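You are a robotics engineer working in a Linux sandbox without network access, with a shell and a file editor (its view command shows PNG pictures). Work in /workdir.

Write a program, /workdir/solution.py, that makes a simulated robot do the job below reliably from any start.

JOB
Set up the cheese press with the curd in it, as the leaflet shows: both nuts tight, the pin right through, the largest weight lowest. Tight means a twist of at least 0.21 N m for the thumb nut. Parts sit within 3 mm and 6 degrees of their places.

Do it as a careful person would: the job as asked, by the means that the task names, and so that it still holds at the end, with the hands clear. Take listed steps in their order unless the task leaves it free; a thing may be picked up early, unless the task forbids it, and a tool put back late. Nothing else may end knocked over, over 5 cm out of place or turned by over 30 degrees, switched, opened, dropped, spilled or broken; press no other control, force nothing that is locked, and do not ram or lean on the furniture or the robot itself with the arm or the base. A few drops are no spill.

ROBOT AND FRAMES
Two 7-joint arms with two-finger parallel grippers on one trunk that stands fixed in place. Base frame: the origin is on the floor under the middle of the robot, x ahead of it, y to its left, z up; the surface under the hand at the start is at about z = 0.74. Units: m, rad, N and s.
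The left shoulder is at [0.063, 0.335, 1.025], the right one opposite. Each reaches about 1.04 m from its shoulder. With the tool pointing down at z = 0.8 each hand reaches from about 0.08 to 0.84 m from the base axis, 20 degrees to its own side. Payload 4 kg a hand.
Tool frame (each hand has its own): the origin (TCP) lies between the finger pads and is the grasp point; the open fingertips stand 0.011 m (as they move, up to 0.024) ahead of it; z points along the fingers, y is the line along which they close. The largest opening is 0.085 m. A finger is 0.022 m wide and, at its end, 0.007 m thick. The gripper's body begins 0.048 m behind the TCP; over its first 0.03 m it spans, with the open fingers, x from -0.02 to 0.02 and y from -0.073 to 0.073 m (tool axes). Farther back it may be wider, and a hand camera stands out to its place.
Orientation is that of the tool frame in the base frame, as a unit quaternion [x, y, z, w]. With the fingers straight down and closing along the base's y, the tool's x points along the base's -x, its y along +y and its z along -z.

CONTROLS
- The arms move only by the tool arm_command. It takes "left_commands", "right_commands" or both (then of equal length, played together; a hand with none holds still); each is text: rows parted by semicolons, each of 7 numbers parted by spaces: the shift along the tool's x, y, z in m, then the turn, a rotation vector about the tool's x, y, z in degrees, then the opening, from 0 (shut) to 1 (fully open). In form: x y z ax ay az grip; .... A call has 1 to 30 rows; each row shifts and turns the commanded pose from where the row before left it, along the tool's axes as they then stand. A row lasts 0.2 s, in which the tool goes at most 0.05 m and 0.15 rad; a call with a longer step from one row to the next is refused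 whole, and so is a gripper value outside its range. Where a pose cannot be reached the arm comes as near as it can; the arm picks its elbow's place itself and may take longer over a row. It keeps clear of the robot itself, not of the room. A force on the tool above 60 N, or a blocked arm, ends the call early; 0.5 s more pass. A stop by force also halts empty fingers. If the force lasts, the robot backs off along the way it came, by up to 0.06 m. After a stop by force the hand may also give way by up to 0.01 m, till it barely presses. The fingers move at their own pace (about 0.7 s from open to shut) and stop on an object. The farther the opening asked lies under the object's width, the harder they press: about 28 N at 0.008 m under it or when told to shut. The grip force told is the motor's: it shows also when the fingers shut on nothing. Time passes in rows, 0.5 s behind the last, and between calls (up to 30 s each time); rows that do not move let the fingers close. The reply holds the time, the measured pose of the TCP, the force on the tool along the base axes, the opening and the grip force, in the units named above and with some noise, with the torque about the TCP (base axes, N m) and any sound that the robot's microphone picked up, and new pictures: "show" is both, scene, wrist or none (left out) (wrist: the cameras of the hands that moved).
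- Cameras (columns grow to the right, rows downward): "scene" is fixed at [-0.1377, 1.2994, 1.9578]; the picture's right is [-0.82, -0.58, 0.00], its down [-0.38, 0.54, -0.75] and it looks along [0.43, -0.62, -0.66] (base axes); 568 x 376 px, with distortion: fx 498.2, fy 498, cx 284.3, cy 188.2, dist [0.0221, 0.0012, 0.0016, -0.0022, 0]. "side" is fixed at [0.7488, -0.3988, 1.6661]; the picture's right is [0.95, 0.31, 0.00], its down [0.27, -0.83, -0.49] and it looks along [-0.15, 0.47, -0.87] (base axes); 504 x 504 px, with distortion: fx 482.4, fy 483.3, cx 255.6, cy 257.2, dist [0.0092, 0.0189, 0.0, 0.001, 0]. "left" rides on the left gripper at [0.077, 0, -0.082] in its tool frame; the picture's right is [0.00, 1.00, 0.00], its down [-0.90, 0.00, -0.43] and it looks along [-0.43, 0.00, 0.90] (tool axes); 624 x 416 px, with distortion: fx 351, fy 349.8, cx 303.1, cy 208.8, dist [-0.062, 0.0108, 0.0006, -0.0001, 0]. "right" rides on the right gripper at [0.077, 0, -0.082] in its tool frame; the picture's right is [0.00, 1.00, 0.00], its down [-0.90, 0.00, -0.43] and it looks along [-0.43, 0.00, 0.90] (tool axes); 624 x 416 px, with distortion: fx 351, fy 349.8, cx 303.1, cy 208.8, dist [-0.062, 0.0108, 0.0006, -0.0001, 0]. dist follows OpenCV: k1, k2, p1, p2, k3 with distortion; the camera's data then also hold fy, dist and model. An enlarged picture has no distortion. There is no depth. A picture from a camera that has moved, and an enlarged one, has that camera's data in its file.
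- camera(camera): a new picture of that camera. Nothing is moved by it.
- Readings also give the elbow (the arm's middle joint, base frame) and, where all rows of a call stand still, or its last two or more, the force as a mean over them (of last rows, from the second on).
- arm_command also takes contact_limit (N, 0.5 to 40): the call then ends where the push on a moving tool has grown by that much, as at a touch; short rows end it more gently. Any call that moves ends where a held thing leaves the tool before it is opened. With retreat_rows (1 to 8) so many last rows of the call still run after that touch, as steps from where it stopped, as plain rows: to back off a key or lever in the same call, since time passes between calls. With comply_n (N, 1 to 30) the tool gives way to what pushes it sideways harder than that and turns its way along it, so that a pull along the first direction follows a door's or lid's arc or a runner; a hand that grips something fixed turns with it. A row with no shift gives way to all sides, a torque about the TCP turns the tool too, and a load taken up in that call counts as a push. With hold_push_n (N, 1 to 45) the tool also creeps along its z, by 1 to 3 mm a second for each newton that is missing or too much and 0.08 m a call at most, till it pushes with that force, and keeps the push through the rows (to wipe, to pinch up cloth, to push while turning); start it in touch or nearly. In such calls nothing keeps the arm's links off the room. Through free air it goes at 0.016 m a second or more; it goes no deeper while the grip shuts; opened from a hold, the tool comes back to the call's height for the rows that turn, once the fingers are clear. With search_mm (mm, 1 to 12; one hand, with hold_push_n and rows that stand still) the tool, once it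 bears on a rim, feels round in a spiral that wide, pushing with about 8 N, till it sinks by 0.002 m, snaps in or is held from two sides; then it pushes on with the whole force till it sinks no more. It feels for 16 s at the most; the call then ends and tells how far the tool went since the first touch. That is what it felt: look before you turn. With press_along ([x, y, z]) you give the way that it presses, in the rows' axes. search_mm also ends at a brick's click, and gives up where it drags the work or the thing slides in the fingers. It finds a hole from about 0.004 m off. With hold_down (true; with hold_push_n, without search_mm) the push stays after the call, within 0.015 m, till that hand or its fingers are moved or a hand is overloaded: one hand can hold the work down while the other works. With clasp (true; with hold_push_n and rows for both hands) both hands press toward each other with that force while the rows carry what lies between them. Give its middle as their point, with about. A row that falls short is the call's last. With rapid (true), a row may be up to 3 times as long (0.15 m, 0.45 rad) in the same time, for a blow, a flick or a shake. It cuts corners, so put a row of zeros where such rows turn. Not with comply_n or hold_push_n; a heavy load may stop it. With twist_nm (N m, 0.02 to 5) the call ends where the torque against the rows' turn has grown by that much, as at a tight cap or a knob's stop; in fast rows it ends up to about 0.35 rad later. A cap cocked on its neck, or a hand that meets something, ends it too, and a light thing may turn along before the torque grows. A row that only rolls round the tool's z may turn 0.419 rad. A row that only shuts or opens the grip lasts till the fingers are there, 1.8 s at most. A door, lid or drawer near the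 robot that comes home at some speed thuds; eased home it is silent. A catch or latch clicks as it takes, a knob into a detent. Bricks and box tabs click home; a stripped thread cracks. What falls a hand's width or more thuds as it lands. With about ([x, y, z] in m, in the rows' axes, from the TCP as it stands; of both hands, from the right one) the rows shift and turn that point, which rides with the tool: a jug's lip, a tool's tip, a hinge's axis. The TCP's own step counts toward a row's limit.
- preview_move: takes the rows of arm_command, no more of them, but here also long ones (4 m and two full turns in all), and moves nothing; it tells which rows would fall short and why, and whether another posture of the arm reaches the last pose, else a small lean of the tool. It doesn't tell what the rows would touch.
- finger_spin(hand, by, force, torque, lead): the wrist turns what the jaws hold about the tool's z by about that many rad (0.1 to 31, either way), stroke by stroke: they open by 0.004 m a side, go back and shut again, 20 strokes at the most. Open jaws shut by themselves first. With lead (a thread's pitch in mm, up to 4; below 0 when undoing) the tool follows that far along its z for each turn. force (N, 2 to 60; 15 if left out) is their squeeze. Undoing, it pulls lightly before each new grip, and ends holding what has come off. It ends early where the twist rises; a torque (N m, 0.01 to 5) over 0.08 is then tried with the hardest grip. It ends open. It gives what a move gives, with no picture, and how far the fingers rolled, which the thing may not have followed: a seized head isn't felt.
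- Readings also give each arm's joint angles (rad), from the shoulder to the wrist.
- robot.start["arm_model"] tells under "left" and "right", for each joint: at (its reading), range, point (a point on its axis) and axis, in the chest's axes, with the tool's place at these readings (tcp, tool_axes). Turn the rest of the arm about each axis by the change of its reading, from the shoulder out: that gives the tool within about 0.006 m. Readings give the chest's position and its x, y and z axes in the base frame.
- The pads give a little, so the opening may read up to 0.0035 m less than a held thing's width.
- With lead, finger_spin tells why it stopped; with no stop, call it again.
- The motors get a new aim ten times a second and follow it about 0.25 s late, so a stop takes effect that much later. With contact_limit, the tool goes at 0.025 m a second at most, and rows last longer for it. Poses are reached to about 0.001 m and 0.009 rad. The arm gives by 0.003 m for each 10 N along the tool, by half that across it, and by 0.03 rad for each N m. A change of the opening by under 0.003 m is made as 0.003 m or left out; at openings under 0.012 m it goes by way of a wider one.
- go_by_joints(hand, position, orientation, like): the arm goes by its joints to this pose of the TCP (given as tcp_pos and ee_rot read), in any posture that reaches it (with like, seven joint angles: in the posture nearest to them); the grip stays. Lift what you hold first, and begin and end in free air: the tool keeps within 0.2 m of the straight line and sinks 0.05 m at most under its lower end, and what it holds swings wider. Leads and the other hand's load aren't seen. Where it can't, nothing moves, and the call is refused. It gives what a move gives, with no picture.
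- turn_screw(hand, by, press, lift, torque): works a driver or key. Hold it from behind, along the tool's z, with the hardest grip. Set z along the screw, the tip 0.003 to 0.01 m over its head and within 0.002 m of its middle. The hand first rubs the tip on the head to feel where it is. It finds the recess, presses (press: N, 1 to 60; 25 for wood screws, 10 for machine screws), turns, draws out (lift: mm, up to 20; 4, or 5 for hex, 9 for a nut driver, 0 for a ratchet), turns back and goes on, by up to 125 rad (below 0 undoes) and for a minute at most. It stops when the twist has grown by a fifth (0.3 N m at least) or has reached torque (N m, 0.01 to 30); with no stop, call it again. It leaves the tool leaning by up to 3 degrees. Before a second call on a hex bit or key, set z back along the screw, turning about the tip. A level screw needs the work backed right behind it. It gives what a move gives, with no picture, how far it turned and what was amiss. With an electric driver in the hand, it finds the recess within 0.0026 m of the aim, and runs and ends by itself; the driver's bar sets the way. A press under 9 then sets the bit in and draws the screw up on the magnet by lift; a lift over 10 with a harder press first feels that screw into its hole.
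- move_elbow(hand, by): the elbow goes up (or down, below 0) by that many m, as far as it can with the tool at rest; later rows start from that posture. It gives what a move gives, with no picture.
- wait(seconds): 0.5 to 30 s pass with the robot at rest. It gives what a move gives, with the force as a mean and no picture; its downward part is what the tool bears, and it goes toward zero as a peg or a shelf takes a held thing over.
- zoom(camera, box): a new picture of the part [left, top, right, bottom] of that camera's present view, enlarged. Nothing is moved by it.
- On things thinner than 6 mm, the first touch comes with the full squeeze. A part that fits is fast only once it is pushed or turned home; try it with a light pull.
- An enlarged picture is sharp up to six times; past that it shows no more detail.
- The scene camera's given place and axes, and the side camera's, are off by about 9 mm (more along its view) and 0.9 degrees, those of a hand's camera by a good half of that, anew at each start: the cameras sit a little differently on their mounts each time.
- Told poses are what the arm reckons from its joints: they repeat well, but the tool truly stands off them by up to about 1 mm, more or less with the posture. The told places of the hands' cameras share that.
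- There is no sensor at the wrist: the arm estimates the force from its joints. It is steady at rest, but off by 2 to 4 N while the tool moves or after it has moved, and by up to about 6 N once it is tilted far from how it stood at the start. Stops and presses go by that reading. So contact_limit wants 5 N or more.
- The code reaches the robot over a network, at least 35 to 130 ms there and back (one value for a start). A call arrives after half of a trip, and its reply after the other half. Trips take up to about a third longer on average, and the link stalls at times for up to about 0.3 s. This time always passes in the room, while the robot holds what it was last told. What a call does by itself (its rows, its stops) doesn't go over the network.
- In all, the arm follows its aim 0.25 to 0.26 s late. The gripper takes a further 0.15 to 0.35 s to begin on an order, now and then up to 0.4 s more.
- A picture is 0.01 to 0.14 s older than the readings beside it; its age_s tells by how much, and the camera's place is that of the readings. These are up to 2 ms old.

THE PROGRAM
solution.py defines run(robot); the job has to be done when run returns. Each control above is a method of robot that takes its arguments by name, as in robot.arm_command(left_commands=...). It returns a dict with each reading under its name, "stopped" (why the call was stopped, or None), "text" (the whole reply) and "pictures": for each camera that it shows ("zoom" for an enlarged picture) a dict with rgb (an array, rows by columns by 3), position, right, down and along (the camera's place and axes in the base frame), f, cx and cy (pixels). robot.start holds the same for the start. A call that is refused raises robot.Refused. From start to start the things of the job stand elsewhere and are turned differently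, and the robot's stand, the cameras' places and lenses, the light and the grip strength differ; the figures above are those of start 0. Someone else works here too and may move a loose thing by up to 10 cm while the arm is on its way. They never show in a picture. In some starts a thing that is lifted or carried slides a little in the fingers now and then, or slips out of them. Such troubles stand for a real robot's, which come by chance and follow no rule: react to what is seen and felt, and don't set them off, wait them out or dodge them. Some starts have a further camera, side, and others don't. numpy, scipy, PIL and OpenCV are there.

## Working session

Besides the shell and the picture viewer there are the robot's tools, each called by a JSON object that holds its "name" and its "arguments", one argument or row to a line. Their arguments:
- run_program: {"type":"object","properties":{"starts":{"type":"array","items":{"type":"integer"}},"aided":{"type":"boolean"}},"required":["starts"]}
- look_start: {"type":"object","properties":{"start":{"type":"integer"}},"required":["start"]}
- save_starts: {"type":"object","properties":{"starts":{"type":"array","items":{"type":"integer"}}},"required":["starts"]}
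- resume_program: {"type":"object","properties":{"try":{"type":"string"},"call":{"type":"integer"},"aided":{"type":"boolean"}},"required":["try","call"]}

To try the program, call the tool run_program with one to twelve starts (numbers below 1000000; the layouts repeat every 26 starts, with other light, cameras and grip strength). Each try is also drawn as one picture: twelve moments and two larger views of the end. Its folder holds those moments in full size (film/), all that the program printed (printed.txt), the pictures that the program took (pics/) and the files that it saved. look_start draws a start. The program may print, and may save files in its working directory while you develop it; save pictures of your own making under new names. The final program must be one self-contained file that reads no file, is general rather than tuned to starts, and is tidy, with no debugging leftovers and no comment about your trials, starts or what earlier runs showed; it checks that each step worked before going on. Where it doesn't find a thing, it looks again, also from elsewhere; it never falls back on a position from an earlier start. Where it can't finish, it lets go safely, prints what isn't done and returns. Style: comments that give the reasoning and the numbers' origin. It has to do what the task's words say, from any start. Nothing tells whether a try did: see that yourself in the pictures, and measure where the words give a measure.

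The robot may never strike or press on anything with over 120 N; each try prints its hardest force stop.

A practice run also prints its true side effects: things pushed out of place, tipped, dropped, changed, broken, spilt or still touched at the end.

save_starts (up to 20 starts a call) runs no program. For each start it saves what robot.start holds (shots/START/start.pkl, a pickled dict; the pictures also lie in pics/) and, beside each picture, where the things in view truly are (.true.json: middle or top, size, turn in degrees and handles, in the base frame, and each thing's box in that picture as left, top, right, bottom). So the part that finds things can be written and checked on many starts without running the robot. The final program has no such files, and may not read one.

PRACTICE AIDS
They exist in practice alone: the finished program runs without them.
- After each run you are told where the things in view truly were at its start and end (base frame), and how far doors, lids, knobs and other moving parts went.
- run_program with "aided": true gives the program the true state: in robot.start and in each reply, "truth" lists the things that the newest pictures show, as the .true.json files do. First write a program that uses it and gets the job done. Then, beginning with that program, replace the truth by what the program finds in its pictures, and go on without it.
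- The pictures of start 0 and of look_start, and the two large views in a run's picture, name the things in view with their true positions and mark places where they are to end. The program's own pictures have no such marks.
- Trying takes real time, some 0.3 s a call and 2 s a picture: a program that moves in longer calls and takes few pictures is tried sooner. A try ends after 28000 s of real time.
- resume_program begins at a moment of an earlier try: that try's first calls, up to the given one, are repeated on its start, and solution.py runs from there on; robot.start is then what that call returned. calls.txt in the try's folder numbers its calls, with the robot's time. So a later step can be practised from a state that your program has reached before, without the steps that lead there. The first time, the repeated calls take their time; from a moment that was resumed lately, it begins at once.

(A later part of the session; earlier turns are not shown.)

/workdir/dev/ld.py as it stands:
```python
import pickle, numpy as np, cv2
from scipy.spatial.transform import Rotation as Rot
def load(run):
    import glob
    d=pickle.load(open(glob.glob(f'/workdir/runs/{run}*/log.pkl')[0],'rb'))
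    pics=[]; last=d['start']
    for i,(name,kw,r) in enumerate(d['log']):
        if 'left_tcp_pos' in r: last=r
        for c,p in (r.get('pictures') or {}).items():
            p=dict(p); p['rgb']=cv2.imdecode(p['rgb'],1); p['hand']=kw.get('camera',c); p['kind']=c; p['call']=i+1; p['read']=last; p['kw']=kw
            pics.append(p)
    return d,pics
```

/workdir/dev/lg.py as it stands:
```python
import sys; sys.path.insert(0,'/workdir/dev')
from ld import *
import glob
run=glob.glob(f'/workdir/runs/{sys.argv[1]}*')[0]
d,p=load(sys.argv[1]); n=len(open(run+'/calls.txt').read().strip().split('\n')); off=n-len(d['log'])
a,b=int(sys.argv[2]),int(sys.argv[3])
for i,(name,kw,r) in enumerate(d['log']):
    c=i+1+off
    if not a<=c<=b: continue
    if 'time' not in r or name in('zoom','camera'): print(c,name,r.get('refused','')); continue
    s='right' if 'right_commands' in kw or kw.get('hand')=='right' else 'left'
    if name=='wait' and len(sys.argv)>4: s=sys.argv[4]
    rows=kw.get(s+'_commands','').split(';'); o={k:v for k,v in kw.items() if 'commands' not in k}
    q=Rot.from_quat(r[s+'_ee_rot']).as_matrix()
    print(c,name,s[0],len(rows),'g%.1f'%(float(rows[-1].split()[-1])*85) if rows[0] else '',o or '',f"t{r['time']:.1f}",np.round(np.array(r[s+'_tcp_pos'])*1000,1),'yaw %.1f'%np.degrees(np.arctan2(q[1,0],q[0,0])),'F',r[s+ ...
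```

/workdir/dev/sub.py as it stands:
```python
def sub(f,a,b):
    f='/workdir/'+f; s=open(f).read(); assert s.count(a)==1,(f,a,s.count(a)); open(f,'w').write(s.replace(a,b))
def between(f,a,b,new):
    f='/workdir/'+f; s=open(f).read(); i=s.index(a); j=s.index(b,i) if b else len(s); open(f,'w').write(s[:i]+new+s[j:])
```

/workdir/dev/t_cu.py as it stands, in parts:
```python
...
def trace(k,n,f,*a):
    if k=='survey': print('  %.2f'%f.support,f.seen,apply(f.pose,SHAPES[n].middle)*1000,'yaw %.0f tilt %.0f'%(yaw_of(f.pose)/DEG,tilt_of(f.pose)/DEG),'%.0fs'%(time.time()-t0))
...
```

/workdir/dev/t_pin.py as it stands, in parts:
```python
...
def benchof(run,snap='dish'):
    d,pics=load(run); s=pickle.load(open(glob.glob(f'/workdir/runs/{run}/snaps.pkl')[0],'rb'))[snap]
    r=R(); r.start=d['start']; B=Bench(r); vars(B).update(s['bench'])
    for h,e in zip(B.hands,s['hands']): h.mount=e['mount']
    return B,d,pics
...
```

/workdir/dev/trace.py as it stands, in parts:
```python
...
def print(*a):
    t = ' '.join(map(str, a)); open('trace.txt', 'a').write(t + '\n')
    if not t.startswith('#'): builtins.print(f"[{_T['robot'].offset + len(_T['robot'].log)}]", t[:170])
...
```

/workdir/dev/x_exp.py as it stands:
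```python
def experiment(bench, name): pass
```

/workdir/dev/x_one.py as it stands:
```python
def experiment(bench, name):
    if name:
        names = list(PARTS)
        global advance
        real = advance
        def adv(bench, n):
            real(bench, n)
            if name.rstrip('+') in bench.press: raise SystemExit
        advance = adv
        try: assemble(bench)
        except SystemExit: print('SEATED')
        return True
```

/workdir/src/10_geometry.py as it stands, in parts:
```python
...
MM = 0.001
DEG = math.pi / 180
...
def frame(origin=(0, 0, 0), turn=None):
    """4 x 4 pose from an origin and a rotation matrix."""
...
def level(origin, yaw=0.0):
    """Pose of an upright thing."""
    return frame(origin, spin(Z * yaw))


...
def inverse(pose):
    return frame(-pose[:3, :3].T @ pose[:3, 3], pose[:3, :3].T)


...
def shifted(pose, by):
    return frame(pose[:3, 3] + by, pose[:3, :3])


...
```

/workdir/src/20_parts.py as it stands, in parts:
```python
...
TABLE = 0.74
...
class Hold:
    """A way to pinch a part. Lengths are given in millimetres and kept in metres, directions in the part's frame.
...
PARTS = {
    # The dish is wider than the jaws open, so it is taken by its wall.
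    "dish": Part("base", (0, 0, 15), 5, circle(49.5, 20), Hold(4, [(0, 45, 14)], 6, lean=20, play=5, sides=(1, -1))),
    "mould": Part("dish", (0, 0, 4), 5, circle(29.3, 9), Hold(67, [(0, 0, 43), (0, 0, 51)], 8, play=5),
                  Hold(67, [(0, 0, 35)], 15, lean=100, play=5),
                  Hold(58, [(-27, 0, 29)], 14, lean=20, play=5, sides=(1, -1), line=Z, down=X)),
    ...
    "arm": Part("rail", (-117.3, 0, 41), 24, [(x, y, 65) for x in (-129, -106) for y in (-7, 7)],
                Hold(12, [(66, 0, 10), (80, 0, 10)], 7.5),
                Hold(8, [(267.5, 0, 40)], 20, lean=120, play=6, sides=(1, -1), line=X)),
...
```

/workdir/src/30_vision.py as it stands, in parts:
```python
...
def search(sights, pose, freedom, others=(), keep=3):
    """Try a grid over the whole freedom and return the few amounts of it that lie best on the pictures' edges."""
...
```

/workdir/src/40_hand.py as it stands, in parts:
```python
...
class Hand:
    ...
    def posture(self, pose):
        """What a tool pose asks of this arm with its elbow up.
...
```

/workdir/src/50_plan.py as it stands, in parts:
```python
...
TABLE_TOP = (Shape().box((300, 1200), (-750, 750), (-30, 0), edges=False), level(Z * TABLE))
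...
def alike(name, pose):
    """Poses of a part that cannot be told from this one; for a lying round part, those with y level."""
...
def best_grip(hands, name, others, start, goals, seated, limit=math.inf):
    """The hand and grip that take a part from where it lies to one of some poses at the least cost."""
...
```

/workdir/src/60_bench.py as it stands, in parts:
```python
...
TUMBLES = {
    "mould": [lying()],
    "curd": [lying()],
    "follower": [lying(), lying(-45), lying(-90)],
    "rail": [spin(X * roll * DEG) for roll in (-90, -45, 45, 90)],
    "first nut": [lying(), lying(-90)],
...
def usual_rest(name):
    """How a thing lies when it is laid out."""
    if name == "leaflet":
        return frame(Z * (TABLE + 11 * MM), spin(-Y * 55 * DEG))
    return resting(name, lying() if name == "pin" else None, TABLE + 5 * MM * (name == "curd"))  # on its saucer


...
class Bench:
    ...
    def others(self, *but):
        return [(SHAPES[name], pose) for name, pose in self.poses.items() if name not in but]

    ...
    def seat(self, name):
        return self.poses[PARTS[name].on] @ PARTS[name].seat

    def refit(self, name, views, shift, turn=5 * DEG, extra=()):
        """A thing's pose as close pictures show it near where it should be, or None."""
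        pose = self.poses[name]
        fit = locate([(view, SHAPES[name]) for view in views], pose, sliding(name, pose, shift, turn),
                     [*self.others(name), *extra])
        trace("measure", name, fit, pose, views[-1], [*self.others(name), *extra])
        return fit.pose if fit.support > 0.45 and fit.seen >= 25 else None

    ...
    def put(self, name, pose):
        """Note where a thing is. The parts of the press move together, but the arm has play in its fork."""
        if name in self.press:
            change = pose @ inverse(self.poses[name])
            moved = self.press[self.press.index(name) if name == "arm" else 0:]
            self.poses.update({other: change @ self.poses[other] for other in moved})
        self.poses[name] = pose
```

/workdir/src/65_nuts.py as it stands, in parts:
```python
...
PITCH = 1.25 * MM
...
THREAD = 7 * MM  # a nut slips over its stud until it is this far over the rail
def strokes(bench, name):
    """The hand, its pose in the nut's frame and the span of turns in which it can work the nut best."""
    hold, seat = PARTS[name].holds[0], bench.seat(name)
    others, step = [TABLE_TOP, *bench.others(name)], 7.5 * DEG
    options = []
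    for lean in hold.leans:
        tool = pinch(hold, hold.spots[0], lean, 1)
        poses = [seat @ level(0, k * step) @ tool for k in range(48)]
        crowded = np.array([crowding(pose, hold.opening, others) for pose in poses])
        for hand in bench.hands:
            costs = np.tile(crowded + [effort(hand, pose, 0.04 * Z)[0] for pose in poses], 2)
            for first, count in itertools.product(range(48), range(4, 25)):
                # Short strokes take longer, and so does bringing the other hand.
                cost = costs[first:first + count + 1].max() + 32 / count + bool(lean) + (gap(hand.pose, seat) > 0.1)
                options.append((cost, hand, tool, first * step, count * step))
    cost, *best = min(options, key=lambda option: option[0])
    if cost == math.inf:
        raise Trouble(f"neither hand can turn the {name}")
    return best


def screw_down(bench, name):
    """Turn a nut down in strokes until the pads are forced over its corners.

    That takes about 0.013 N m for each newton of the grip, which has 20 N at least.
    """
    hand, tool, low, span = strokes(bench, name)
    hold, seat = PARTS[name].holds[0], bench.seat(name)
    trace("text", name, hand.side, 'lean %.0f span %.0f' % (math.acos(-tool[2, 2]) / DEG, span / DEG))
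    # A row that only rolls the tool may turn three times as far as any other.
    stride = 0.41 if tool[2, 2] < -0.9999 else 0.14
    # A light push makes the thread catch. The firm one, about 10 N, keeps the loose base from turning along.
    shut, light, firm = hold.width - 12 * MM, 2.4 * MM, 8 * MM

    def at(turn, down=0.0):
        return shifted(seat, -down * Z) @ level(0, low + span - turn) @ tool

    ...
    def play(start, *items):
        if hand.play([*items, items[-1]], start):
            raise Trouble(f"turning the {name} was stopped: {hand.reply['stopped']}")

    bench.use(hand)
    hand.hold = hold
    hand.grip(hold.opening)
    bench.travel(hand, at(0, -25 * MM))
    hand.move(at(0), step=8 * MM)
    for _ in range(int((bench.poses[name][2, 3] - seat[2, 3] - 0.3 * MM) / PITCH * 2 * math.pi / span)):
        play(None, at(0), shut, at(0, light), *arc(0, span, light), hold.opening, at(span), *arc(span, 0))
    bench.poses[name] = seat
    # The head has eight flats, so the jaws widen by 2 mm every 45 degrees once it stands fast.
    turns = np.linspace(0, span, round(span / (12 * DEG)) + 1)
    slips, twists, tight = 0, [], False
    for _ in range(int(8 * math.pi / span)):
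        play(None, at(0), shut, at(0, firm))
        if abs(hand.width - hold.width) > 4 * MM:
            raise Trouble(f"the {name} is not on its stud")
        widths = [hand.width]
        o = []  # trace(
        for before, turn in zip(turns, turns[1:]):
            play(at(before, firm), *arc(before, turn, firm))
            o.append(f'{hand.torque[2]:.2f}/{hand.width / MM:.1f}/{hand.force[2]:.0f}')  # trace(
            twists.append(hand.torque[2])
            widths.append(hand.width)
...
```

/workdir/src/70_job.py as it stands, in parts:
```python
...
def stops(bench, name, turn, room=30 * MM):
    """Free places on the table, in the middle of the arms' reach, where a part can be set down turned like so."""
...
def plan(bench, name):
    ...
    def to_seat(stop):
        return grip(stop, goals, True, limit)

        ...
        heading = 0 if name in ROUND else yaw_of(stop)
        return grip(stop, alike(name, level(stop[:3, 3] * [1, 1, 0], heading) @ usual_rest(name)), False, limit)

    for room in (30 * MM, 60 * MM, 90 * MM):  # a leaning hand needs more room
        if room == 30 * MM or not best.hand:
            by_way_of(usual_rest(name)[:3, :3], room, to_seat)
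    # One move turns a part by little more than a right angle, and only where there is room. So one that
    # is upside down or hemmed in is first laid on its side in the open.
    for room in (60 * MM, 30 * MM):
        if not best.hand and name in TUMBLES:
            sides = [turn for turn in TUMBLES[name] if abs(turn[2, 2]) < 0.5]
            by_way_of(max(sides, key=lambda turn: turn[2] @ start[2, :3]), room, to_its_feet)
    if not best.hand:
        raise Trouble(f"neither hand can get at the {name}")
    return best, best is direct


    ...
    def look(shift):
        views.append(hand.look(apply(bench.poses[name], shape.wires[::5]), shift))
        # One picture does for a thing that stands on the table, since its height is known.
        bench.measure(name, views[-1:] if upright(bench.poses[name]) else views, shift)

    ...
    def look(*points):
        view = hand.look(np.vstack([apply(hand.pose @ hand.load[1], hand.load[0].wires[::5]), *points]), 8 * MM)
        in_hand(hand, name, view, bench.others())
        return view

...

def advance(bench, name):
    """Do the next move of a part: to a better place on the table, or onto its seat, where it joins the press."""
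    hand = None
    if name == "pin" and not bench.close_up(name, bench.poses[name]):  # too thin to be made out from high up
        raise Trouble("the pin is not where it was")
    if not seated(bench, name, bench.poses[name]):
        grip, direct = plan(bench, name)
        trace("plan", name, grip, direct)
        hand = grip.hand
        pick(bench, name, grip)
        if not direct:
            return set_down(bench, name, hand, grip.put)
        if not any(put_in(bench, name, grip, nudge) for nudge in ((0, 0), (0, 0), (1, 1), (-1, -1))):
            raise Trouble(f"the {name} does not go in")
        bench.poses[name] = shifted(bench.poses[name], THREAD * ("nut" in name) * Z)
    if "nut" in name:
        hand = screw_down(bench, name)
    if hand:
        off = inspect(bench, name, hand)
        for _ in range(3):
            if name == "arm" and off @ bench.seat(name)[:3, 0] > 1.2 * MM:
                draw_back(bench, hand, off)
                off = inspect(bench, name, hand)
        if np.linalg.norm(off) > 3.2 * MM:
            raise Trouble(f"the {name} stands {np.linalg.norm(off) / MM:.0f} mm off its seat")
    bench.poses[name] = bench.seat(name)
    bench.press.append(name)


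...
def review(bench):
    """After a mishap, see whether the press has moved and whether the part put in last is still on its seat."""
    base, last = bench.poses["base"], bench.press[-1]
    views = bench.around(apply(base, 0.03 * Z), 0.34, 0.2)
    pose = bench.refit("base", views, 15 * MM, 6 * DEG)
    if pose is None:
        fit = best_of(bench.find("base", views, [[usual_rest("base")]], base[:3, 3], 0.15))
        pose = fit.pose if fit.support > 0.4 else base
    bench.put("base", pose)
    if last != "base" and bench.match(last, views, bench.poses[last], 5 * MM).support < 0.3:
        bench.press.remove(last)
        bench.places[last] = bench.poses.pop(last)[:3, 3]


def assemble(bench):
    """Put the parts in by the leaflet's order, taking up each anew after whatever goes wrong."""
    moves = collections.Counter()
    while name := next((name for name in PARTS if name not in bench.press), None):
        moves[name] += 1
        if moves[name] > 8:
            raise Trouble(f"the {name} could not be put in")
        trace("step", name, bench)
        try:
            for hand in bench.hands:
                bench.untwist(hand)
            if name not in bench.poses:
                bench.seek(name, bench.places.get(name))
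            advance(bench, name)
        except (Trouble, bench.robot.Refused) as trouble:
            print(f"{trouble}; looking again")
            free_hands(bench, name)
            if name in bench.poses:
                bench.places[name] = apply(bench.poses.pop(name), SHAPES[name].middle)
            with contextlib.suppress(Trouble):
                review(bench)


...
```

```bash
cd /workdir; python - <<'E'
import sys; sys.path.insert(0,'dev')
from ld import *
d,pics=load('038_start3')
for i in range(338,452):
    n,kw,r=d['log'][i]
    if n!='arm_command': print(i+1,n); continue
    s='left' if 'left_commands' in kw else 'right'; rows=kw[s+'_commands'].count(';')+1
    if rows>3 or i>430: print(i+1,s[0],rows,np.round(np.array(r[s+'_tcp_pos'])*1000,1),'F',r[s+'_ft_force'],'Tz',r[s+'_wrist_torque'][2],'w',r[s+'_gripper_width'],r[s+'_grasp_force'])
E
```

```text
341 l 12 [735.  183.9 923.1] F [-0.8, -0.3, -0.6] Tz 0.14 w 0.0392 0.2
342 l 5 [735.9 184.  897.5] F [-0.5, -0.6, -0.2] Tz 0.1 w 0.0392 0.1
343 l 20 [735.9 184.2 897.9] F [-0.6, -0.9, -1.2] Tz 0.07 w 0.0396 0.0
344 l 20 [736.  184.3 898.3] F [-0.9, -0.2, -0.6] Tz 0.04 w 0.04 0.1
345 l 20 [735.6 183.6 899.4] F [-0.7, -0.2, -1.0] Tz 0.0 w 0.0392 0.0
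346 l 20 [735.8 185.1 897.6] F [0.1, 0.6, 0.1] Tz -0.03 w 0.04 0.1
347 l 20 [736.4 183.7 898.1] F [-0.5, -0.3, -0.1] Tz 0.01 w 0.04 0.1
348 l 20 [735.2 184.3 898.1] F [-0.3, -0.9, -1.2] Tz 0.09 w 0.0392 0.1
349 l 20 [736.6 184.3 898.2] F [-0.8, -0.7, -0.1] Tz 0.05 w 0.04 0.2
350 l 20 [735.6 184.7 898.3] F [-1.1, -0.3, -0.8] Tz 0.04 w 0.0396 0.0
351 l 20 [735.6 184.4 898.3] F [-0.4, -0.8, -0.6] Tz 0.18 w 0.04 0.0
352 l 20 [735.9 184.4 898.8] F [-0.6, -0.3, -0.4] Tz 0.2 w 0.0396 0.1
353 l 20 [736.2 184.  898.3] F [-0.7, -1.3, -0.9] Tz 0.02 w 0.0392 0.1
354 l 20 [735.5 183.8 898.2] F [0.6, -0.3, -0.4] Tz 0.23 w 0.0392 0.1
355 l 20 [736.1 184.8 898.5] F [-0.1, 0.0, -0.3] Tz -0.07 w 0.0392 0.1
356 l 20 [735.7 183.8 898.3] F [-1.2, -1.3, 0.0] Tz -0.04 w 0.04 0.1
357 l 20 [736.1 183.7 897.9] F [-1.0, 0.5, 0.1] Tz -0.02 w 0.0396 0.1
358 l 20 [736.1 184.4 898.5] F [-0.2, 0.1, -0.6] Tz 0.15 w 0.04 0.0
359 l 20 [735.9 184.7 897.5] F [-0.5, 0.0, 0.4] Tz 0.04 w 0.0396 0.1
360 l 20 [736.3 184.2 899.1] F [-0.2, 0.5, 0.3] Tz 0.13 w 0.04 0.1
361 l 20 [735.4 184.  898.3] F [-0.2, -0.3, -0.3] Tz 0.15 w 0.04 0.1
362 l 20 [735.5 184.4 898.1] F [-0.1, 0.4, 0.2] Tz 0.04 w 0.04 0.0
363 l 20 [736.4 183.6 897.5] F [0.4, -0.9, 0.0] Tz 0.13 w 0.0392 0.0
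364 l 20 [735.8 184.1 899.7] F [-1.3, 0.0, -0.2] Tz 0.11 w 0.0392 0.0
365 l 20 [735.5 184.7 897. ] F [-0.8, -0.9, 0.4] Tz 0.19 w 0.04 0.1
366 l 20 [736.6 184.4 898.5] F [-0.6, -0.5, 0.1] Tz 0.21 w 0.04 0.0
367 l 20 [735.7 184.3 899.5] F [-1.4, 0.6, 0.2] Tz -0.04 w 0.0392 0.1
368 l 20 [735.4 184.2 897.5] F [-0.2, 0.3, 0.3] Tz 0.03 w 0.04 0.0
369 l 20 [735.9 184.1 898.3] F [-0.8, -0.6, -0.5] Tz -0.01 w 0.04 0.0
370 l 20 [736.4 183.7 898.4] F [-0.2, -0.1, 0.2] Tz 0.02 w 0.0392 0.0
371 l 20 [736.1 183.8 898.2] F [0.3, -0.5, -0.6] Tz 0.13 w 0.0392 0.0
372 l 20 [735.5 185.  897.9] F [-0.6, 0.4, 0.3] Tz 0.15 w 0.0392 0.0
373 l 20 [735.9 184.4 898.5] F [-0.6, -0.4, -0.1] Tz 0.17 w 0.0392 0.1
374 l 20 [736.5 184.  898. ] F [-1.7, 0.2, -0.8] Tz 0.1 w 0.04 0.0
375 l 20 [735.4 184.4 899. ] F [0.3, -0.5, -0.6] Tz 0.06 w 0.0392 0.0
376 l 20 [736.2 184.6 897.4] F [0.0, 0.2, -0.2] Tz -0.07 w 0.0392 0.0
377 l 20 [735.3 183.7 898.6] F [-0.3, -0.7, -0.3] Tz -0.09 w 0.0392 0.1
378 l 20 [735.8 184.3 898.9] F [0.4, 0.3, -0.4] Tz 0.03 w 0.0392 0.0
379 l 4 [736.7 184.4 898.4] F [0.6, -0.5, 12.1] Tz -0.04 w 0.0268 38.0
384 l 4 [730.6 188.5 897.6] F [1.0, -0.7, 0.3] Tz 0.19 w 0.04 0.2
385 l 8 [735.5 183.7 897.4] F [-0.4, -0.8, 1.0] Tz 0.08 w 0.04 0.0
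386 l 4 [736.  183.6 898.6] F [0.4, -0.5, 10.0] Tz -0.05 w 0.0268 37.9
391 l 4 [730.4 189.4 898.4] F [-0.2, 0.3, 0.0] Tz 0.16 w 0.04 0.2
392 l 8 [735.1 184.2 897.6] F [-0.6, -0.4, 1.2] Tz 0.07 w 0.04 0.0
393 l 4 [736.9 184.1 898.9] F [-1.0, -0.7, 11.2] Tz 0.01 w 0.0268 37.6
398 l 4 [730.5 188.4 898.6] F [0.0, -0.5, -1.0] Tz 0.11 w 0.04 0.0
399 l 8 [735.4 183.3 898. ] F [0.1, -0.6, 0.3] Tz 0.07 w 0.04 0.0
400 l 4 [737.3 184.  898.9] F [1.1, -0.6, 8.8] Tz 0.07 w 0.0268 37.8
405 l 4 [730.8 188.4 898.6] F [-0.5, -0.2, 0.2] Tz 0.06 w 0.04 0.0
406 l 8 [735.7 184.  898.9] F [0.2, -0.7, 0.6] Tz 0.07 w 0.04 0.0
407 l 4 [736.2 183.7 898. ] F [0.6, -0.6, 9.8] Tz 0.03 w 0.0268 38.1
412 l 4 [731.  188.9 897.7] F [1.1, -0.6, 0.0] Tz 0.0 w 0.04 0.0
413 l 8 [734.7 184.3 897.7] F [0.0, -1.1, -0.1] Tz -0.02 w 0.04 0.0
414 l 4 [736.6 183.  898.8] F [-1.6, -0.6, 9.6] Tz -0.07 w 0.0264 37.5
419 l 4 [731.7 188.3 898.1] F [0.0, -0.1, 0.3] Tz 0.17 w 0.04 0.0
420 l 8 [736.  183.8 898.5] F [-0.5, -0.8, 0.2] Tz -0.03 w 0.04 0.0
421 l 4 [735.8 182.8 898.2] F [-2.0, -1.3, 12.2] Tz -0.03 w 0.0264 37.8
426 l 4 [730.1 188.8 897.7] F [0.0, 0.4, -0.8] Tz 0.05 w 0.04 0.1
427 l 8 [734.9 183.9 898. ] F [-0.5, -0.2, -0.2] Tz 0.13 w 0.04 0.0
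428 l 4 [736.3 183.2 897.3] F [0.0, -1.4, 9.6] Tz 0.06 w 0.0268 37.5
432 l 3 [730.4 193.2 896.2] F [-4.1, 3.4, 9.3] Tz 0.22 w 0.026 38.2
433 l 4 [730.5 188.2 897.1] F [0.2, -1.5, 0.1] Tz 0.07 w 0.04 0.0
434 l 8 [735.4 184.2 897.9] F [-0.2, -0.7, 0.0] Tz 0.13 w 0.04 0.1
435 l 4 [735.9 182.7 898.7] F [-2.3, -0.6, 11.3] Tz 0.11 w 0.0264 37.6
436 l 3 [733.1 184.7 898.4] F [-7.1, -0.6, 12.5] Tz 0.14 w 0.0264 37.7
437 l 3 [731.4 187.  898.5] F [-6.2, 1.1, 11.9] Tz 0.17 w 0.0264 37.5
438 l 3 [730.6 190.1 898.2] F [-5.7, 3.0, 14.5] Tz 0.21 w 0.0264 37.7
439 l 3 [730.4 193.4 898.3] F [-5.6, 6.2, 13.0] Tz 0.18 w 0.0264 38.0
440 l 4 [730.9 188.2 897.9] F [0.0, -0.2, -0.2] Tz 0.12 w 0.0392 0.0
441 l 8 [735.8 183.3 898.1] F [-0.5, -1.1, 0.6] Tz 0.09 w 0.0392 1.0
442 l 4 [735.3 183.7 898.9] F [-3.8, -0.3, 12.3] Tz 0.2 w 0.0264 35.9
443 l 3 [733.  185.6 899. ] F [-3.9, 0.3, 12.4] Tz 0.3 w 0.026 36.0
444 l 3 [731.5 187.7 898.9] F [-5.1, 0.2, 14.3] Tz 0.57 w 0.026 35.4
445 l 3 [730.1 189.5 898.9] F [-5.5, 2.6, 13.5] Tz 0.52 w 0.0256 35.0
446 l 3 [729.4 192.1 898.8] F [-5.6, 3.1, 13.0] Tz 0.32 w 0.0204 17.3
447 l 4 [730.  188.2 897.5] F [-0.6, -1.0, 0.2] Tz 0.17 w 0.04 0.0
448 l 8 [735.2 181.1 898.9] F [-0.3, -4.6, 1.3] Tz -0.03 w 0.0404 0.4
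449 l 4 [736.6 184.  901.2] F [-0.9, -3.8, 13.9] Tz 0.04 w 0.0156 0.3
450 l 1 [737.2 183.9 900.8] F [-0.8, -0.4, 0.2] Tz 0.04 w 0.0392 0.0
451 l 5 [736.1 187.4 933.3] F [1.0, -0.7, -0.4] Tz 0.22 w 0.0392 0.0
452 l 14 [ 669.7   31.2 1011.1] F [0.1, -0.5, 1.0] Tz 0.18 w 0.0392 0.1
```

```bash
cd /workdir; python dev/lg.py 038_start3 379 399 | cut -c1-150; python dev/lg.py 038_start3 421 433 | cut -c1-150;  python dev/lg.py 038_start3 544 556 | cut -c1-150
```

```text
379 arm_command l 4 g15.4  t955.9 [736.7 184.4 898.4] yaw 70.1 F [0.6, -0.5, 12.1] T [0.22, 0.24, -0.04] w26.8 38.0  
380 arm_command l 3 g15.4  t957.2 [734.1 185.4 897.5] yaw 57.5 F [-3.8, 1.4, 11.5] T [0.27, -0.02, 0.04] w26.0 38.2  
381 arm_command l 3 g15.4  t958.4 [732.1 186.9 897.3] yaw 44.3 F [-5.4, 2.9, 11.8] T [0.47, 0.01, 0.13] w26.0 37.9  
382 arm_command l 3 g15.4  t959.6 [731.  189.  897.2] yaw 31.1 F [-5.6, 1.9, 10.8] T [0.57, 0.05, 0.22] w26.0 37.2  
383 arm_command l 3 g15.4  t960.9 [730.5 191.3 897. ] yaw 18.1 F [-4.9, 2.6, 11.9] T [0.49, 0.25, 0.3] w26.0 38.0  
384 arm_command l 4 g39.4  t962.9 [730.6 188.5 897.6] yaw 17.6 F [1.0, -0.7, 0.3] T [0.25, 0.36, 0.19] w40.0 0.2  
385 arm_command l 8 g39.4  t965.1 [735.5 183.7 897.4] yaw 70.5 F [-0.4, -0.8, 1.0] T [0.23, 0.12, 0.08] w40.0 0.0  
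386 arm_command l 4 g15.4  t967.2 [736.  183.6 898.6] yaw 69.7 F [0.4, -0.5, 10.0] T [0.17, 0.21, -0.05] w26.8 37.9  
387 arm_command l 3 g15.4  t968.4 [733.6 184.8 898.1] yaw 57.0 F [-2.5, -0.2, 10.5] T [0.22, 0.1, 0.22] w26.0 37.8  
388 arm_command l 3 g15.4  t969.6 [731.6 186.5 898. ] yaw 44.1 F [-5.6, 1.0, 10.4] T [0.39, 0.08, 0.32] w26.0 37.4  
389 arm_command l 3 g15.4  t970.9 [730.3 188.7 897.9] yaw 31.0 F [-5.1, 0.4, 11.4] T [0.42, 0.25, 0.36] w26.0 37.9  
390 arm_command l 3 g15.4  t972.1 [729.5 191.4 897.9] yaw 17.5 F [-5.5, 2.9, 11.3] T [0.34, 0.28, 0.32] w25.6 37.9  
391 arm_command l 4 g39.4  t973.9 [730.4 189.4 898.4] yaw 17.2 F [-0.2, 0.3, 0.0] T [0.19, 0.36, 0.16] w40.0 0.2  
392 arm_command l 8 g39.4  t976.1 [735.1 184.2 897.6] yaw 70.0 F [-0.6, -0.4, 1.2] T [0.06, 0.04, 0.07] w40.0 0.0  
393 arm_command l 4 g15.4  t978.2 [736.9 184.1 898.9] yaw 70.0 F [-1.0, -0.7, 11.2] T [0.24, 0.15, 0.01] w26.8 37.6  
394 arm_command l 3 g15.4  t979.4 [734.4 185.2 898.4] yaw 57.0 F [-3.5, 1.0, 10.6] T [0.21, 0.02, 0.22] w25.6 38.2  
395 arm_command l 3 g15.4  t980.6 [732.2 187.  898.3] yaw 44.0 F [-4.7, 2.0, 10.7] T [0.4, 0.16, 0.18] w25.6 37.7  
396 arm_command l 3 g15.4  t981.9 [731.9 189.  898.2] yaw 30.7 F [-3.1, 3.1, 11.2] T [0.11, 0.08, 0.13] w26.0 37.8  
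397 arm_command l 3 g15.4  t983.1 [730.8 191.5 898. ] yaw 17.8 F [-4.1, 2.9, 10.6] T [0.49, 0.08, 0.21] w26.0 38.1  
398 arm_command l 4 g39.4  t985.0 [730.5 188.4 898.6] yaw 17.2 F [0.0, -0.5, -1.0] T [0.23, 0.11, 0.11] w40.0 0.0  
399 arm_command l 8 g39.4  t987.2 [735.4 183.3 898. ] yaw 70.0 F [0.1, -0.6, 0.3] T [0.05, 0.13, 0.07] w40.0 0.0  
421 arm_command l 4 g15.4  t1022.1 [735.8 182.8 898.2] yaw 69.8 F [-2.0, -1.3, 12.2] T [0.23, 0.26, -0.03] w26.4 37.8  
422 arm_command l 3 g15.4  t1023.3 [732.7 184.5 897.7] yaw 57.2 F [-5.3, -1.4, 10.8] T [0.51, 0.03, 0.18] w26.0 37.8  
423 arm_command l 3 g15.4  t1024.6 [731.3 186.7 897.3] yaw 44.0 F [-3.6, -0.3, 10.6] T [0.48, 0.28, 0.24] w26.0 37.6  
424 arm_command l 3 g15.4  t1025.8 [731.2 189.4 897.3] yaw 30.7 F [-3.6, 1.5, 12.0] T [0.36, 0.09, 0.33] w26.0 38.3  
425 arm_command l 3 g15.4  t1027.0 [729.8 192.8 897.2] yaw 18.0 F [-4.4, 2.3, 11.1] T [0.53, 0.0, 0.36] w26.0 38.0  
426 arm_command l 4 g39.4  t1028.8 [730.1 188.8 897.7] yaw 17.4 F [0.0, 0.4, -0.8] T [0.08, 0.03, 0.05] w40.0 0.1  
427 arm_command l 8 g39.4  t1031.1 [734.9 183.9 898. ] yaw 69.9 F [-0.5, -0.2, -0.2] T [0.03, 0.01, 0.13] w40.0 0.0  
428 arm_command l 4 g15.4  t1033.1 [736.3 183.2 897.3] yaw 69.9 F [0.0, -1.4, 9.6] T [0.26, 0.1, 0.06] w26.8 37.5  
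429 arm_command l 3 g15.4  t1034.3 [733.2 184.5 896.7] yaw 57.5 F [-3.8, 0.5, 11.4] T [0.25, 0.18, 0.16] w26.4 37.7  
430 arm_command l 3 g15.4  t1035.6 [731.7 187.1 896.4] yaw 44.1 F [-4.7, 1.5, 10.2] T [0.17, 0.06, 0.12] w26.0 37.6  
431 arm_command l 3 g15.4  t1036.8 [730.9 189.7 896.4] yaw 31.0 F [-4.6, 2.2, 9.8] T [0.44, 0.11, 0.16] w26.0 37.5  
432 arm_command l 3 g15.4  t1038.0 [730.4 193.2 896.2] yaw 17.9 F [-4.1, 3.4, 9.3] T [0.53, 0.06, 0.22] w26.0 38.2  
433 arm_command l 4 g39.4  t1039.9 [730.5 188.2 897.1] yaw 17.6 F [0.2, -1.5, 0.1] T [0.43, 0.26, 0.07] w40.0 0.0  
544 arm_command l 4 g15.4  t1336.6 [715.5  81.4 897.6] yaw 39.9 F [-3.2, 0.7, 9.8] T [0.23, 0.25, 0.01] w26.0 35.4  
545 arm_command l 3 g15.4  t1337.8 [714.9  82.1 897.5] yaw 27.9 F [-4.2, 0.0, 8.7] T [0.28, 0.01, 0.15] w26.0 35.3  
546 arm_command l 3 g15.4  t1339.1 [714.5  82.8 897.6] yaw 15.8 F [-4.3, 1.0, 10.8] T [0.1, 0.16, 0.2] w26.0 35.7  
547 arm_command l 3 g15.4  t1340.3 [714.3  83.5 897.3] yaw 3.8 F [-4.2, 0.8, 9.6] T [0.34, 0.12, 0.25] w26.0 35.9  
548 arm_command l 3 g15.4  t1341.5 [714.5  84.6 897.3] yaw -8.2 F [-4.7, 0.6, 9.8] T [0.24, -0.21, 0.26] w26.0 35.2  
549 arm_command l 3 g15.4  t1342.8 [714.8  85.4 897.4] yaw -20.2 F [-4.7, -0.4, 8.2] T [0.22, -0.16, 0.23] w26.0 35.5  
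550 arm_command l 3 g15.4  t1344.0 [715.1  86.5 897.2] yaw -32.3 F [-4.1, -1.8, 7.9] T [0.48, -0.11, 0.25] w26.0 35.3  
551 arm_command l 3 g15.4  t1345.2 [715.8  87.1 897.2] yaw -44.2 F [-3.6, -0.7, 7.8] T [0.38, -0.06, 0.4] w26.0 35.3  
552 arm_command l 3 g15.4  t1346.4 [716.5  87.5 897.1] yaw -56.2 F [-4.5, -0.3, 8.0] T [0.26, 0.01, 0.39] w26.0 35.4  
553 arm_command l 3 g15.4  t1347.7 [717.3  88.  897. ] yaw -68.1 F [-3.7, -0.7, 8.4] T [0.28, 0.07, 0.4] w26.0 35.0  
554 arm_command l 3 g15.4  t1348.9 [718.2  88.1 896.9] yaw -80.5 F [-2.6, -1.6, 9.3] T [0.3, 0.13, 0.37] w26.0 35.4  
555 arm_command l 4 g39.4  t1350.7 [718.1  89.2 897.3] yaw -80.4 F [-2.2, -0.9, 1.2] T [0.31, -0.24, 0.34] w39.2 0.1  
556 arm_command l 16 g39.4  t1354.5 [714.5  81.4 897.2] yaw 40.2 F [-0.7, 0.0, 0.4] T [0.17, -0.08, 0.12] w39.2 0.1  
```

```bash
cd /workdir; python - <<'E'
import glob,re
for f in sorted(glob.glob('runs/0[234]*/trace.txt')):
    cur=None; out=[]
    for l in open(f):
        m=re.search(r'text (\w+) nut: (\w+) lean (\d+) span (\d+)',l)
        if m: cur=[m[2][0],int(m[3]),int(m[4]),[],'']; out.append(cur); continue
        if cur and re.search(r'text \w+ nut: -?\d\.\d\d/',l):
            cur[3].append(re.findall(r'(-?\d\.\d\d)/([\d.]+)/',l)); cur[4]=l[l.index('sq'):].strip()
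    for h,lean,span,st,e in out:
        step=span/round(span/12); n=int((7-.3)/1.25*360/span)
        print(f.split('/')[1],h,'lean',lean,'span',span,'light',n*span,'firm %.0f'%(sum(map(len,st))*step),'strokes',len(st),'w',' '.join(s[min(1,len(s)-1)][1] for s in st[:4] if s),e)
E
```

```text
033_start14 l lean 0 span 60 light 1920 firm 264 strokes 5 w 27.6 26.0 27.6 27.6 sq 43 twist 0.48 slips 0
033_start14 l lean 0 span 180 light 1800 firm 408 strokes 3 w 28.1 28.1 26.8 sq 42 twist 0.42 slips 0
033_start25 l lean 0 span 60 light 1920 firm 420 strokes 7 w 26.0 25.6 27.6 27.6 sq 21 twist 0.39 slips 3
033_start25 l lean 0 span 180 light 1800 firm 480 strokes 3 w 26.0 26.0 27.6 sq 21 twist 0.30 slips 3
033_start4 l lean 0 span 60 light 1920 firm 336 strokes 6 w 27.6 26.0 27.6 27.6 sq 29 twist 0.48 slips 1
033_start4 l lean 0 span 180 light 1800 firm 480 strokes 3 w 25.6 25.6 27.2 sq 28 twist 0.40 slips 3
035_start10 l lean 0 span 60 light 1920 firm 420 strokes 7 w 26.0 26.0 25.6 26.0 sq 22 twist 0.38 slips 3
035_start10 l lean 23 span 97 light 1843 firm 485 strokes 5 w 26.0 25.6 26.0 26.0 sq 22 twist 0.27 slips 1
035_start10 l lean 23 span 112 light 1904 firm 137 strokes 2 w 27.6 28.1 sq 22 twist 0.28 slips 4
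035_start14 l lean 0 span 60 light 1920 firm 408 strokes 7 w 27.6 25.5 27.6 27.6 sq 44 twist 0.59 slips 3
035_start14 l lean 0 span 180 light 1800 firm 480 strokes 3 w 26.0 25.5 27.3 sq 44 twist 0.60 slips 3
036_start14 l lean 0 span 60 light 1920 firm 300 strokes 5 w 25.5 27.6 27.6 26.0 sq 45 twist 0.54 slips 2
036_start14 l lean 0 span 180 light 1800 firm 396 strokes 3 w 26.0 26.0 27.3 sq 45 twist 0.56 slips 2
038_start22 l lean 0 span 60 light 1920 firm 384 strokes 7 w 26.0 26.0 26.0 25.6 sq 21 twist 0.28 slips 2
038_start3 l lean 23 span 52 light 1924 firm 520 strokes 10 w 26.0 26.0 25.6 26.0 sq 17 twist 0.38 slips 0
038_start3 l lean 23 span 45 light 1890 firm 68 strokes 2 w 27.6 27.6 sq 38 twist 0.28 slips 2
038_start3 l lean 15 span 120 light 1920 firm 300 strokes 3 w 26.0 27.6 26.0 sq 38 twist 0.52 slips 2
038_start7 l lean 30 span 68 light 1904 firm 385 strokes 6 w 26.1 28.1 26.1 28.1 sq 29 twist 0.55 slips 2
040_start7 l lean 15 span 120 light 1920 firm 0 strokes 0 w  
040_start7 l lean 15 span 127 light 1905 firm 104 strokes 1 w 27.1 sq 29 twist 0.39 slips 2
```

```bash
cd /workdir; dev/b >/dev/null; cat > dev/t_reach.py <<'E'
exec(open('/workdir/dev/t_pin.py').read().split("if __name__")[0])
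B,d,pics=benchof('038_start3','dish')
names=sys.argv[1].split(',')
import json,glob
for x,y,yaw in eval(sys.argv[2]):
    base=level([x,y,TABLE],yaw*DEG)@frame([-.02,0,0]); o=f'{x} {y} {yaw}:'
    for n in names:
        B.poses={'base':base}
        for k in PARTS:
            if k==n: break
            B.poses[k]=B.seat(k)
        goals=alike(n,B.seat(n)); best=None
        for yy in (-0.15,0.2):
            start=level([0.5,yy,0],yaw*DEG+(math.pi/2 if n=='pin' else 0))@usual_rest(n)
            g=best_grip(B.hands,n,[TABLE_TOP,*B.others()],start,goals,True)
            if g.hand and (best is None or g.cost<best.cost): best=g
        if best:
            T=best.put@inverse(best.held); o+=f' {n} {best.hand.side[0]} c{best.cost:.0f} l{math.acos(min(1,-T[2,2]))/DEG:.0f} s{best.hand.posture(T).stretch*1000:.0f} x{inverse(best.held)[0,3]*1000:.0f};'
        else: o+=f' {n} NONE;'
    print(o,flush=True)
E
python - <<'E'
import glob,json
seen={}
for f in sorted(glob.glob('/workdir/shots/*/pics/*scene.true.json'))+sorted(glob.glob('/workdir/shots/*/*scene.true.json')):
    j=json.load(open(f)); L=j if isinstance(j,list) else j.get('things',j)
    for t in L:
        if 'base' in str(t.get('name','')): seen[int(f.split('/')[3])%26]=(t.get('middle'),t.get('turn',t.get('turned')))
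for k in sorted(seen): print(k,seen[k])
if not seen: print(f,str(j)[:400])
E
```

```text
0 (None, None)
1 (None, None)
2 (None, None)
3 (None, None)
4 (None, None)
5 (None, None)
6 (None, None)
7 (None, None)
8 (None, None)
9 (None, None)
10 (None, None)
11 (None, None)
12 (None, None)
13 (None, None)
14 (None, None)
15 (None, None)
16 (None, None)
17 (None, None)
18 (None, None)
19 (None, None)
20 (None, None)
21 (None, None)
22 (None, None)
23 (None, None)
24 (None, None)
25 (None, None)
```

```bash
cd /workdir; python - <<'E'
import glob,json
seen={}
for f in sorted(glob.glob('/workdir/shots/*/pics/*scene.true.json'))+sorted(glob.glob('/workdir/shots/*/*scene.true.json')):
    j=json.load(open(f)); L=j if isinstance(j,list) else j.get('things',j)
    for t in L:
        if 'base' in str(t.get('name','')): seen[int(f.split('/')[3])%26]=t
print(seen[0])
for k in sorted(seen): print(k,[v for kk,v in seen[k].items() if 'mid' in kk or 'turn' in kk or 'cent' in kk],end='; ')
E
time python dev/t_reach.py rail,arm,pin "[(.743,.112,-90),(.754,.13,-94),(.765,.13,-94),(.744,.0,-90),(.755,.0,-90)]"
```

```text
{'name': 'cheese press base', 'centre': [0.744, 0.165, 0.812], 'size': [0.32, 0.12, 0.145], 'yaw': -66.0, 'tilt': 0, 'foot_top_z': [0.74, 0.885], 'box': [240, 156, 287, 218]}
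0 [[0.744, 0.165, 0.812]]; 1 [[0.694, 0.009, 0.812]]; 2 [[0.686, 0.037, 0.812]]; 3 [[0.72, 0.11, 0.812]]; 4 [[0.665, 0.115, 0.812]]; 5 [[0.649, 0.01, 0.812]]; 6 [[0.68, 0.096, 0.812]]; 7 [[0.708, 0.038, 0.812]]; 8 [[0.743, 0.112, 0.812]]; 9 [[0.685, 0.132, 0.812]]; 10 [[0.743, 0.102, 0.812]]; 11 [[0.62, -0.041, 0.812]]; 12 [[0.665, 0.034, 0.812]]; 13 [[0.744, 0.115, 0.812]]; 14 [[0.636, 0.121, 0.812]]; 15 [[0.606, 0.065, 0.812]]; 16 [[0.597, -0.038, 0.812]]; 17 [[0.728, -0.056, 0.812]]; 18 [[0.594, -0.058, 0.812]]; 19 [[0.591, 0.068, 0.812]]; 20 [[0.738, 0.076, 0.812]]; 21 [[0.721, 0.108, 0.812]]; 22 [[0.717, 0.105, 0.812]]; 23 [[0.646, -0.052, 0.812]]; 24 [[0.734, 0.009, 0.812]]; 25 [[0.635, 0.084, 0.812]]; 0.743 0.112 -90: rail l c3 l15 s704 x-50; arm l c8 l23 s708 x64; pin l c0 l0 s687 x-19;
0.754 0.13 -94: rail NONE; arm NONE; pin l c1 l8 s663 x-21;
0.765 0.13 -94: rail NONE; arm NONE; pin l c1 l8 s674 x-21;
0.744 0.0 -90: rail l c7 l30 s705 x-37; arm r c13 l45 s712 x89; pin l c1 l8 s671 x-21;
0.755 0.0 -90: rail r c23 l45 s715 x-21; arm l c21 l45 s705 x57; pin l c1 l8 s680 x-21;
real	0m3.217s
user	0m3.145s
sys	0m0.232s
```

```bash
cd /workdir; sed -i 's/^names=sys.argv\[1\].split/exec(sys.argv[3] if len(sys.argv)>3 else "")\nnames=sys.argv[1].split/' dev/t_reach.py
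L="[(.743,.112,-90),(.750,.112,-90),(.754,.13,-94),(.765,.13,-94),(.75,.165,-66),(.755,.076,-95),(.755,.0,90),(.745,.04,90)]"
python dev/t_reach.py arm "$L" "PARTS['arm'].holds=(Hold(12,[(66,0,10),(80,0,10),(110,0,9),(150,0,8)],6.5,lean=55),)"; echo
python dev/t_reach.py arm "$L" "PARTS['arm'].holds=(Hold(12,[(66,0,10),(80,0,10),(110,0,9),(150,0,8)],6.5,lean=55,sides=(1,-1)),)"; echo;  python dev/t_reach.py arm,rail,plunger "$L"
```

```text
0.743 0.112 -90: arm l c8 l23 s709 x63;
0.75 0.112 -90: arm l c12 l30 s710 x61;
0.754 0.13 -94: arm NONE;
0.765 0.13 -94: arm NONE;
0.75 0.165 -66: arm l c1 l8 s680 x65;
0.755 0.076 -95: arm r c16 l53 s703 x123;
0.755 0.0 90: arm l c16 l52 s707 x123;
0.745 0.04 90: arm l c10 l38 s705 x158;

0.743 0.112 -90: arm l c5 l23 s709 x63;
0.75 0.112 -90: arm l c7 l30 s710 x61;
0.754 0.13 -94: arm NONE;
0.765 0.13 -94: arm NONE;
0.75 0.165 -66: arm l c0 l8 s680 x65;
0.755 0.076 -95: arm r c16 l53 s703 x123;
0.755 0.0 90: arm r c12 l45 s706 x56;
0.745 0.04 90: arm r c9 l38 s708 x58;

0.743 0.112 -90: arm l c8 l23 s708 x64; rail l c3 l15 s704 x-50; plunger l c1 l15 s655 x0;
0.75 0.112 -90: arm l c12 l30 s710 x62; rail l c5 l23 s705 x-51; plunger l c1 l15 s662 x0;
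0.754 0.13 -94: arm NONE; rail NONE; plunger l c1 l15 s667 x0;
0.765 0.13 -94: arm NONE; rail NONE; plunger l c1 l15 s673 x0;
0.75 0.165 -66: arm l c1 l8 s679 x65; rail l c0 l8 s669 x-49; plunger l c1 l8 s683 x0;
0.755 0.076 -95: arm NONE; rail NONE; plunger l c1 l15 s678 x0;
0.755 0.0 90: arm r c21 l45 s705 x57; rail l c23 l45 s715 x-21; plunger r c3 l23 s665 x1;
0.745 0.04 90: arm l c12 l45 s707 x75; rail l c16 l38 s708 x-24; plunger l c2 l15 s695 x0;
```

```bash
cd /workdir; python - <<'E'
exec(open('dev/sub.py').read())
f='src/65_nuts.py'
sub(f,'''    others, step = [TABLE_TOP, *bench.others(name)], 7.5 * DEG
''','''    others, step = [TABLE_TOP, *bench.others(name)], 7.5 * DEG
''')
sub(f,'''            for first, count in itertools.product(range(48), range(4, 25)):
''','''            # A stroke just over a multiple of 45 degrees loses that excess when the pads next meet the flats.
            for first, count in itertools.product(range(48), range(4, 25, 2)):
''')
sub(f,'''def screw_down(bench, name):
    """Turn a nut down in strokes until the pads are forced over its corners.

    That takes about 0.013 N m for each newton of the grip, which has 20 N at least.
''','''def screw_down(bench, name, free):
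    """Turn a nut down in strokes until the pads are forced over its corners; free is how far it surely runs freely.

    That takes about 0.013 N m for each newton of the grip, which has 20 N at least.
''')
sub(f,'''    for _ in range(int((bench.poses[name][2, 3] - seat[2, 3] - 0.3 * MM) / PITCH * 2 * math.pi / span)):
''','''    for _ in range(int(free / PITCH * 2 * math.pi / span)):
''')
sub(f,'''        play(None, at(0), shut, at(0, firm))
''','''        # An arm that pushes down also presses a little sideways, and the base creeps. So each stroke
        # takes the nut where it is seen and draws it back to where it was.
        seen = bench.refit(name, [hand.look(seat[None, :3, 3], 25 * MM)], 6 * MM)
        crept = 0 * X if seen is None else (seen - seat)[:3, 3]
        play(None, *[shifted(at(0), crept)] * 2, shut, shifted(at(0, firm), crept), at(0, firm))
''')
f='src/70_job.py'
sub(f,'''        bench.poses[name] = shifted(bench.poses[name], THREAD * ("nut" in name) * Z)
    if "nut" in name:
        hand = screw_down(bench, name)
''','''    if "nut" in name:  # one that was found on its stud may be a millimetre lower than it looks
        hand = screw_down(bench, name, THREAD if hand else (bench.poses[name] - bench.seat(name))[2, 3] - MM)
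''')
sub(f,'''            advance(bench, name)
        except''','''            advance(bench, name)
            if "nut" in name and name in bench.press:  # the base may have turned a little with it
                review(bench)
        except''')
sub(f,'''            if name in bench.poses:
                bench.places[name]''','''            if name in bench.poses and name not in bench.press:
                bench.places[name]''')
sub(f,'''"""After a mishap, see whether the press has moved''','''"""See whether the press has moved''')
sub(f,'''    for room in (60 * MM, 30 * MM):
        if not best.hand and name in TUMBLES:
''','''    seatable = best.hand or any(to_seat(stop).hand for stop in stops(bench, name, usual_rest(name)[:3, :3]))
    for room in (60 * MM, 30 * MM):
        if seatable and not best.hand and name in TUMBLES:
''')
sub('src/20_parts.py','Hold(12, [(66, 0, 10), (80, 0, 10)], 7.5),','Hold(12, [(66, 0, 10), (80, 0, 10), (110, 0, 10), (150, 0, 10)], 7.5, lean=55),')
E
sed -n '/def plan/,/def in_hand/p' src/70_job.py | tail -22; python dev/rs.py 038_start3 "first nut"; cp dev/x_one.py dev/x_exp.py; sed -i "s/if name.rstrip('+') in bench.press: raise SystemExit/if (STOP or name.rstrip('+')) in bench.press: raise SystemExit/; 1i STOP = 'plunger'" dev/x_exp.py; dev/b
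```

```text
        return grip(stop, goals, True, limit)

    def to_its_feet(stop):
        heading = 0 if name in ROUND else yaw_of(stop)
        return grip(stop, alike(name, level(stop[:3, 3] * [1, 1, 0], heading) @ usual_rest(name)), False, limit)

    for room in (30 * MM, 60 * MM, 90 * MM):  # a leaning hand needs more room
        if room == 30 * MM or not best.hand:
            by_way_of(usual_rest(name)[:3, :3], room, to_seat)
    # One move turns a part by little more than a right angle, and only where there is room. So one that
    # is upside down or hemmed in is first laid on its side in the open.
    seatable = best.hand or any(to_seat(stop).hand for stop in stops(bench, name, usual_rest(name)[:3, :3]))
    for room in (60 * MM, 30 * MM):
        if seatable and not best.hand and name in TUMBLES:
            sides = [turn for turn in TUMBLES[name] if abs(turn[2, 2]) < 0.5]
            by_way_of(max(sides, key=lambda turn: turn[2] @ start[2, :3]), room, to_its_feet)
    if not best.hand:
        raise Trouble(f"neither hand can get at the {name}")
    return best, best is direct


def in_hand(hand, name, view, others):
resume 038_start3 call 320
1953 solution.py
```

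{"name": "resume_program", "arguments": {
  "try": "038_start3",
  "call": 320
}}

```text
start 3: the program ran to its end; ended at 1357 s after 251 calls; force stops 0; side effects: none; picture: runs/042_start3/film.png
truly, at the start (base frame, m): cheese press base middle [0.72, 0.11, 0.812], turned -103.0 degrees; whey dish middle [0.514, 0.46, 0.749], turned -84.0 degrees; cheese mould middle [0.622, 0.492, 0.769], turned 75.0 degrees; round of curd middle [0.772, 0.369, 0.766], turned -94.0 degrees; wooden follower middle [0.724, 0.499, 0.754], turned 137.0 degrees; head rail middle [0.523, 0.078, 0.772], turned -90.0 degrees; press plunger middle [0.486, -0.341, 0.771], turned -100.0 degrees; press arm middle [0.58, 0.097, 0.769], turned -90.0 degrees; pivot pin middle [0.709, -0.213, 0.747], turned 90.0 degrees; large iron weight middle [0.616, -0.234, 0.746], turned 119.0 degrees; middle iron weight middle [0.651, -0.105, 0.746], turned 26.0 degrees; small iron weight middle [0.524, -0.246, 0.746], turned 49.0 degrees; thumb nut middle [0.547, 0.306, 0.747], turned 124.0 degrees; thumb nut middle [0.583, -0.116, 0.747], turned 15.0 degrees; curd saucer middle [0.772, 0.369, 0.747], turned -94.0 degrees
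truly, at the end (base frame, m): cheese press base middle [0.722, 0.112, 0.812], turned -104.0 degrees; whey dish middle [0.727, 0.13, 0.764], turned -112.0 degrees; cheese mould middle [0.727, 0.13, 0.788], turned 47.0 degrees; round of curd middle [0.726, 0.129, 0.785], turned -138.0 degrees; wooden follower middle [0.727, 0.131, 0.82], turned 108.0 degrees; head rail middle [0.734, 0.157, 0.887], turned -103.0 degrees; press plunger middle [0.728, 0.131, 0.865], turned -54.0 degrees; press arm middle [0.578, 0.095, 0.769], turned -91.0 degrees; pivot pin middle [0.709, -0.213, 0.747], turned 90.0 degrees; large iron weight middle [0.616, -0.234, 0.746], turned 119.0 degrees; middle iron weight middle [0.651, -0.105, 0.746], turned 26.0 degrees; small iron weight middle [0.524, -0.246, 0.746], turned 49.0 degrees; thumb nut middle [0.742, 0.194, 0.876], turned 88.0 degrees; thumb nut middle [0.712, 0.069, 0.876], turned 13.0 degrees; leaflet middle [0.962, 0.041, 0.873], turned -81.0 degrees; curd saucer middle [0.772, 0.369, 0.747], turned -94.0 degrees
[571] SEATED
```

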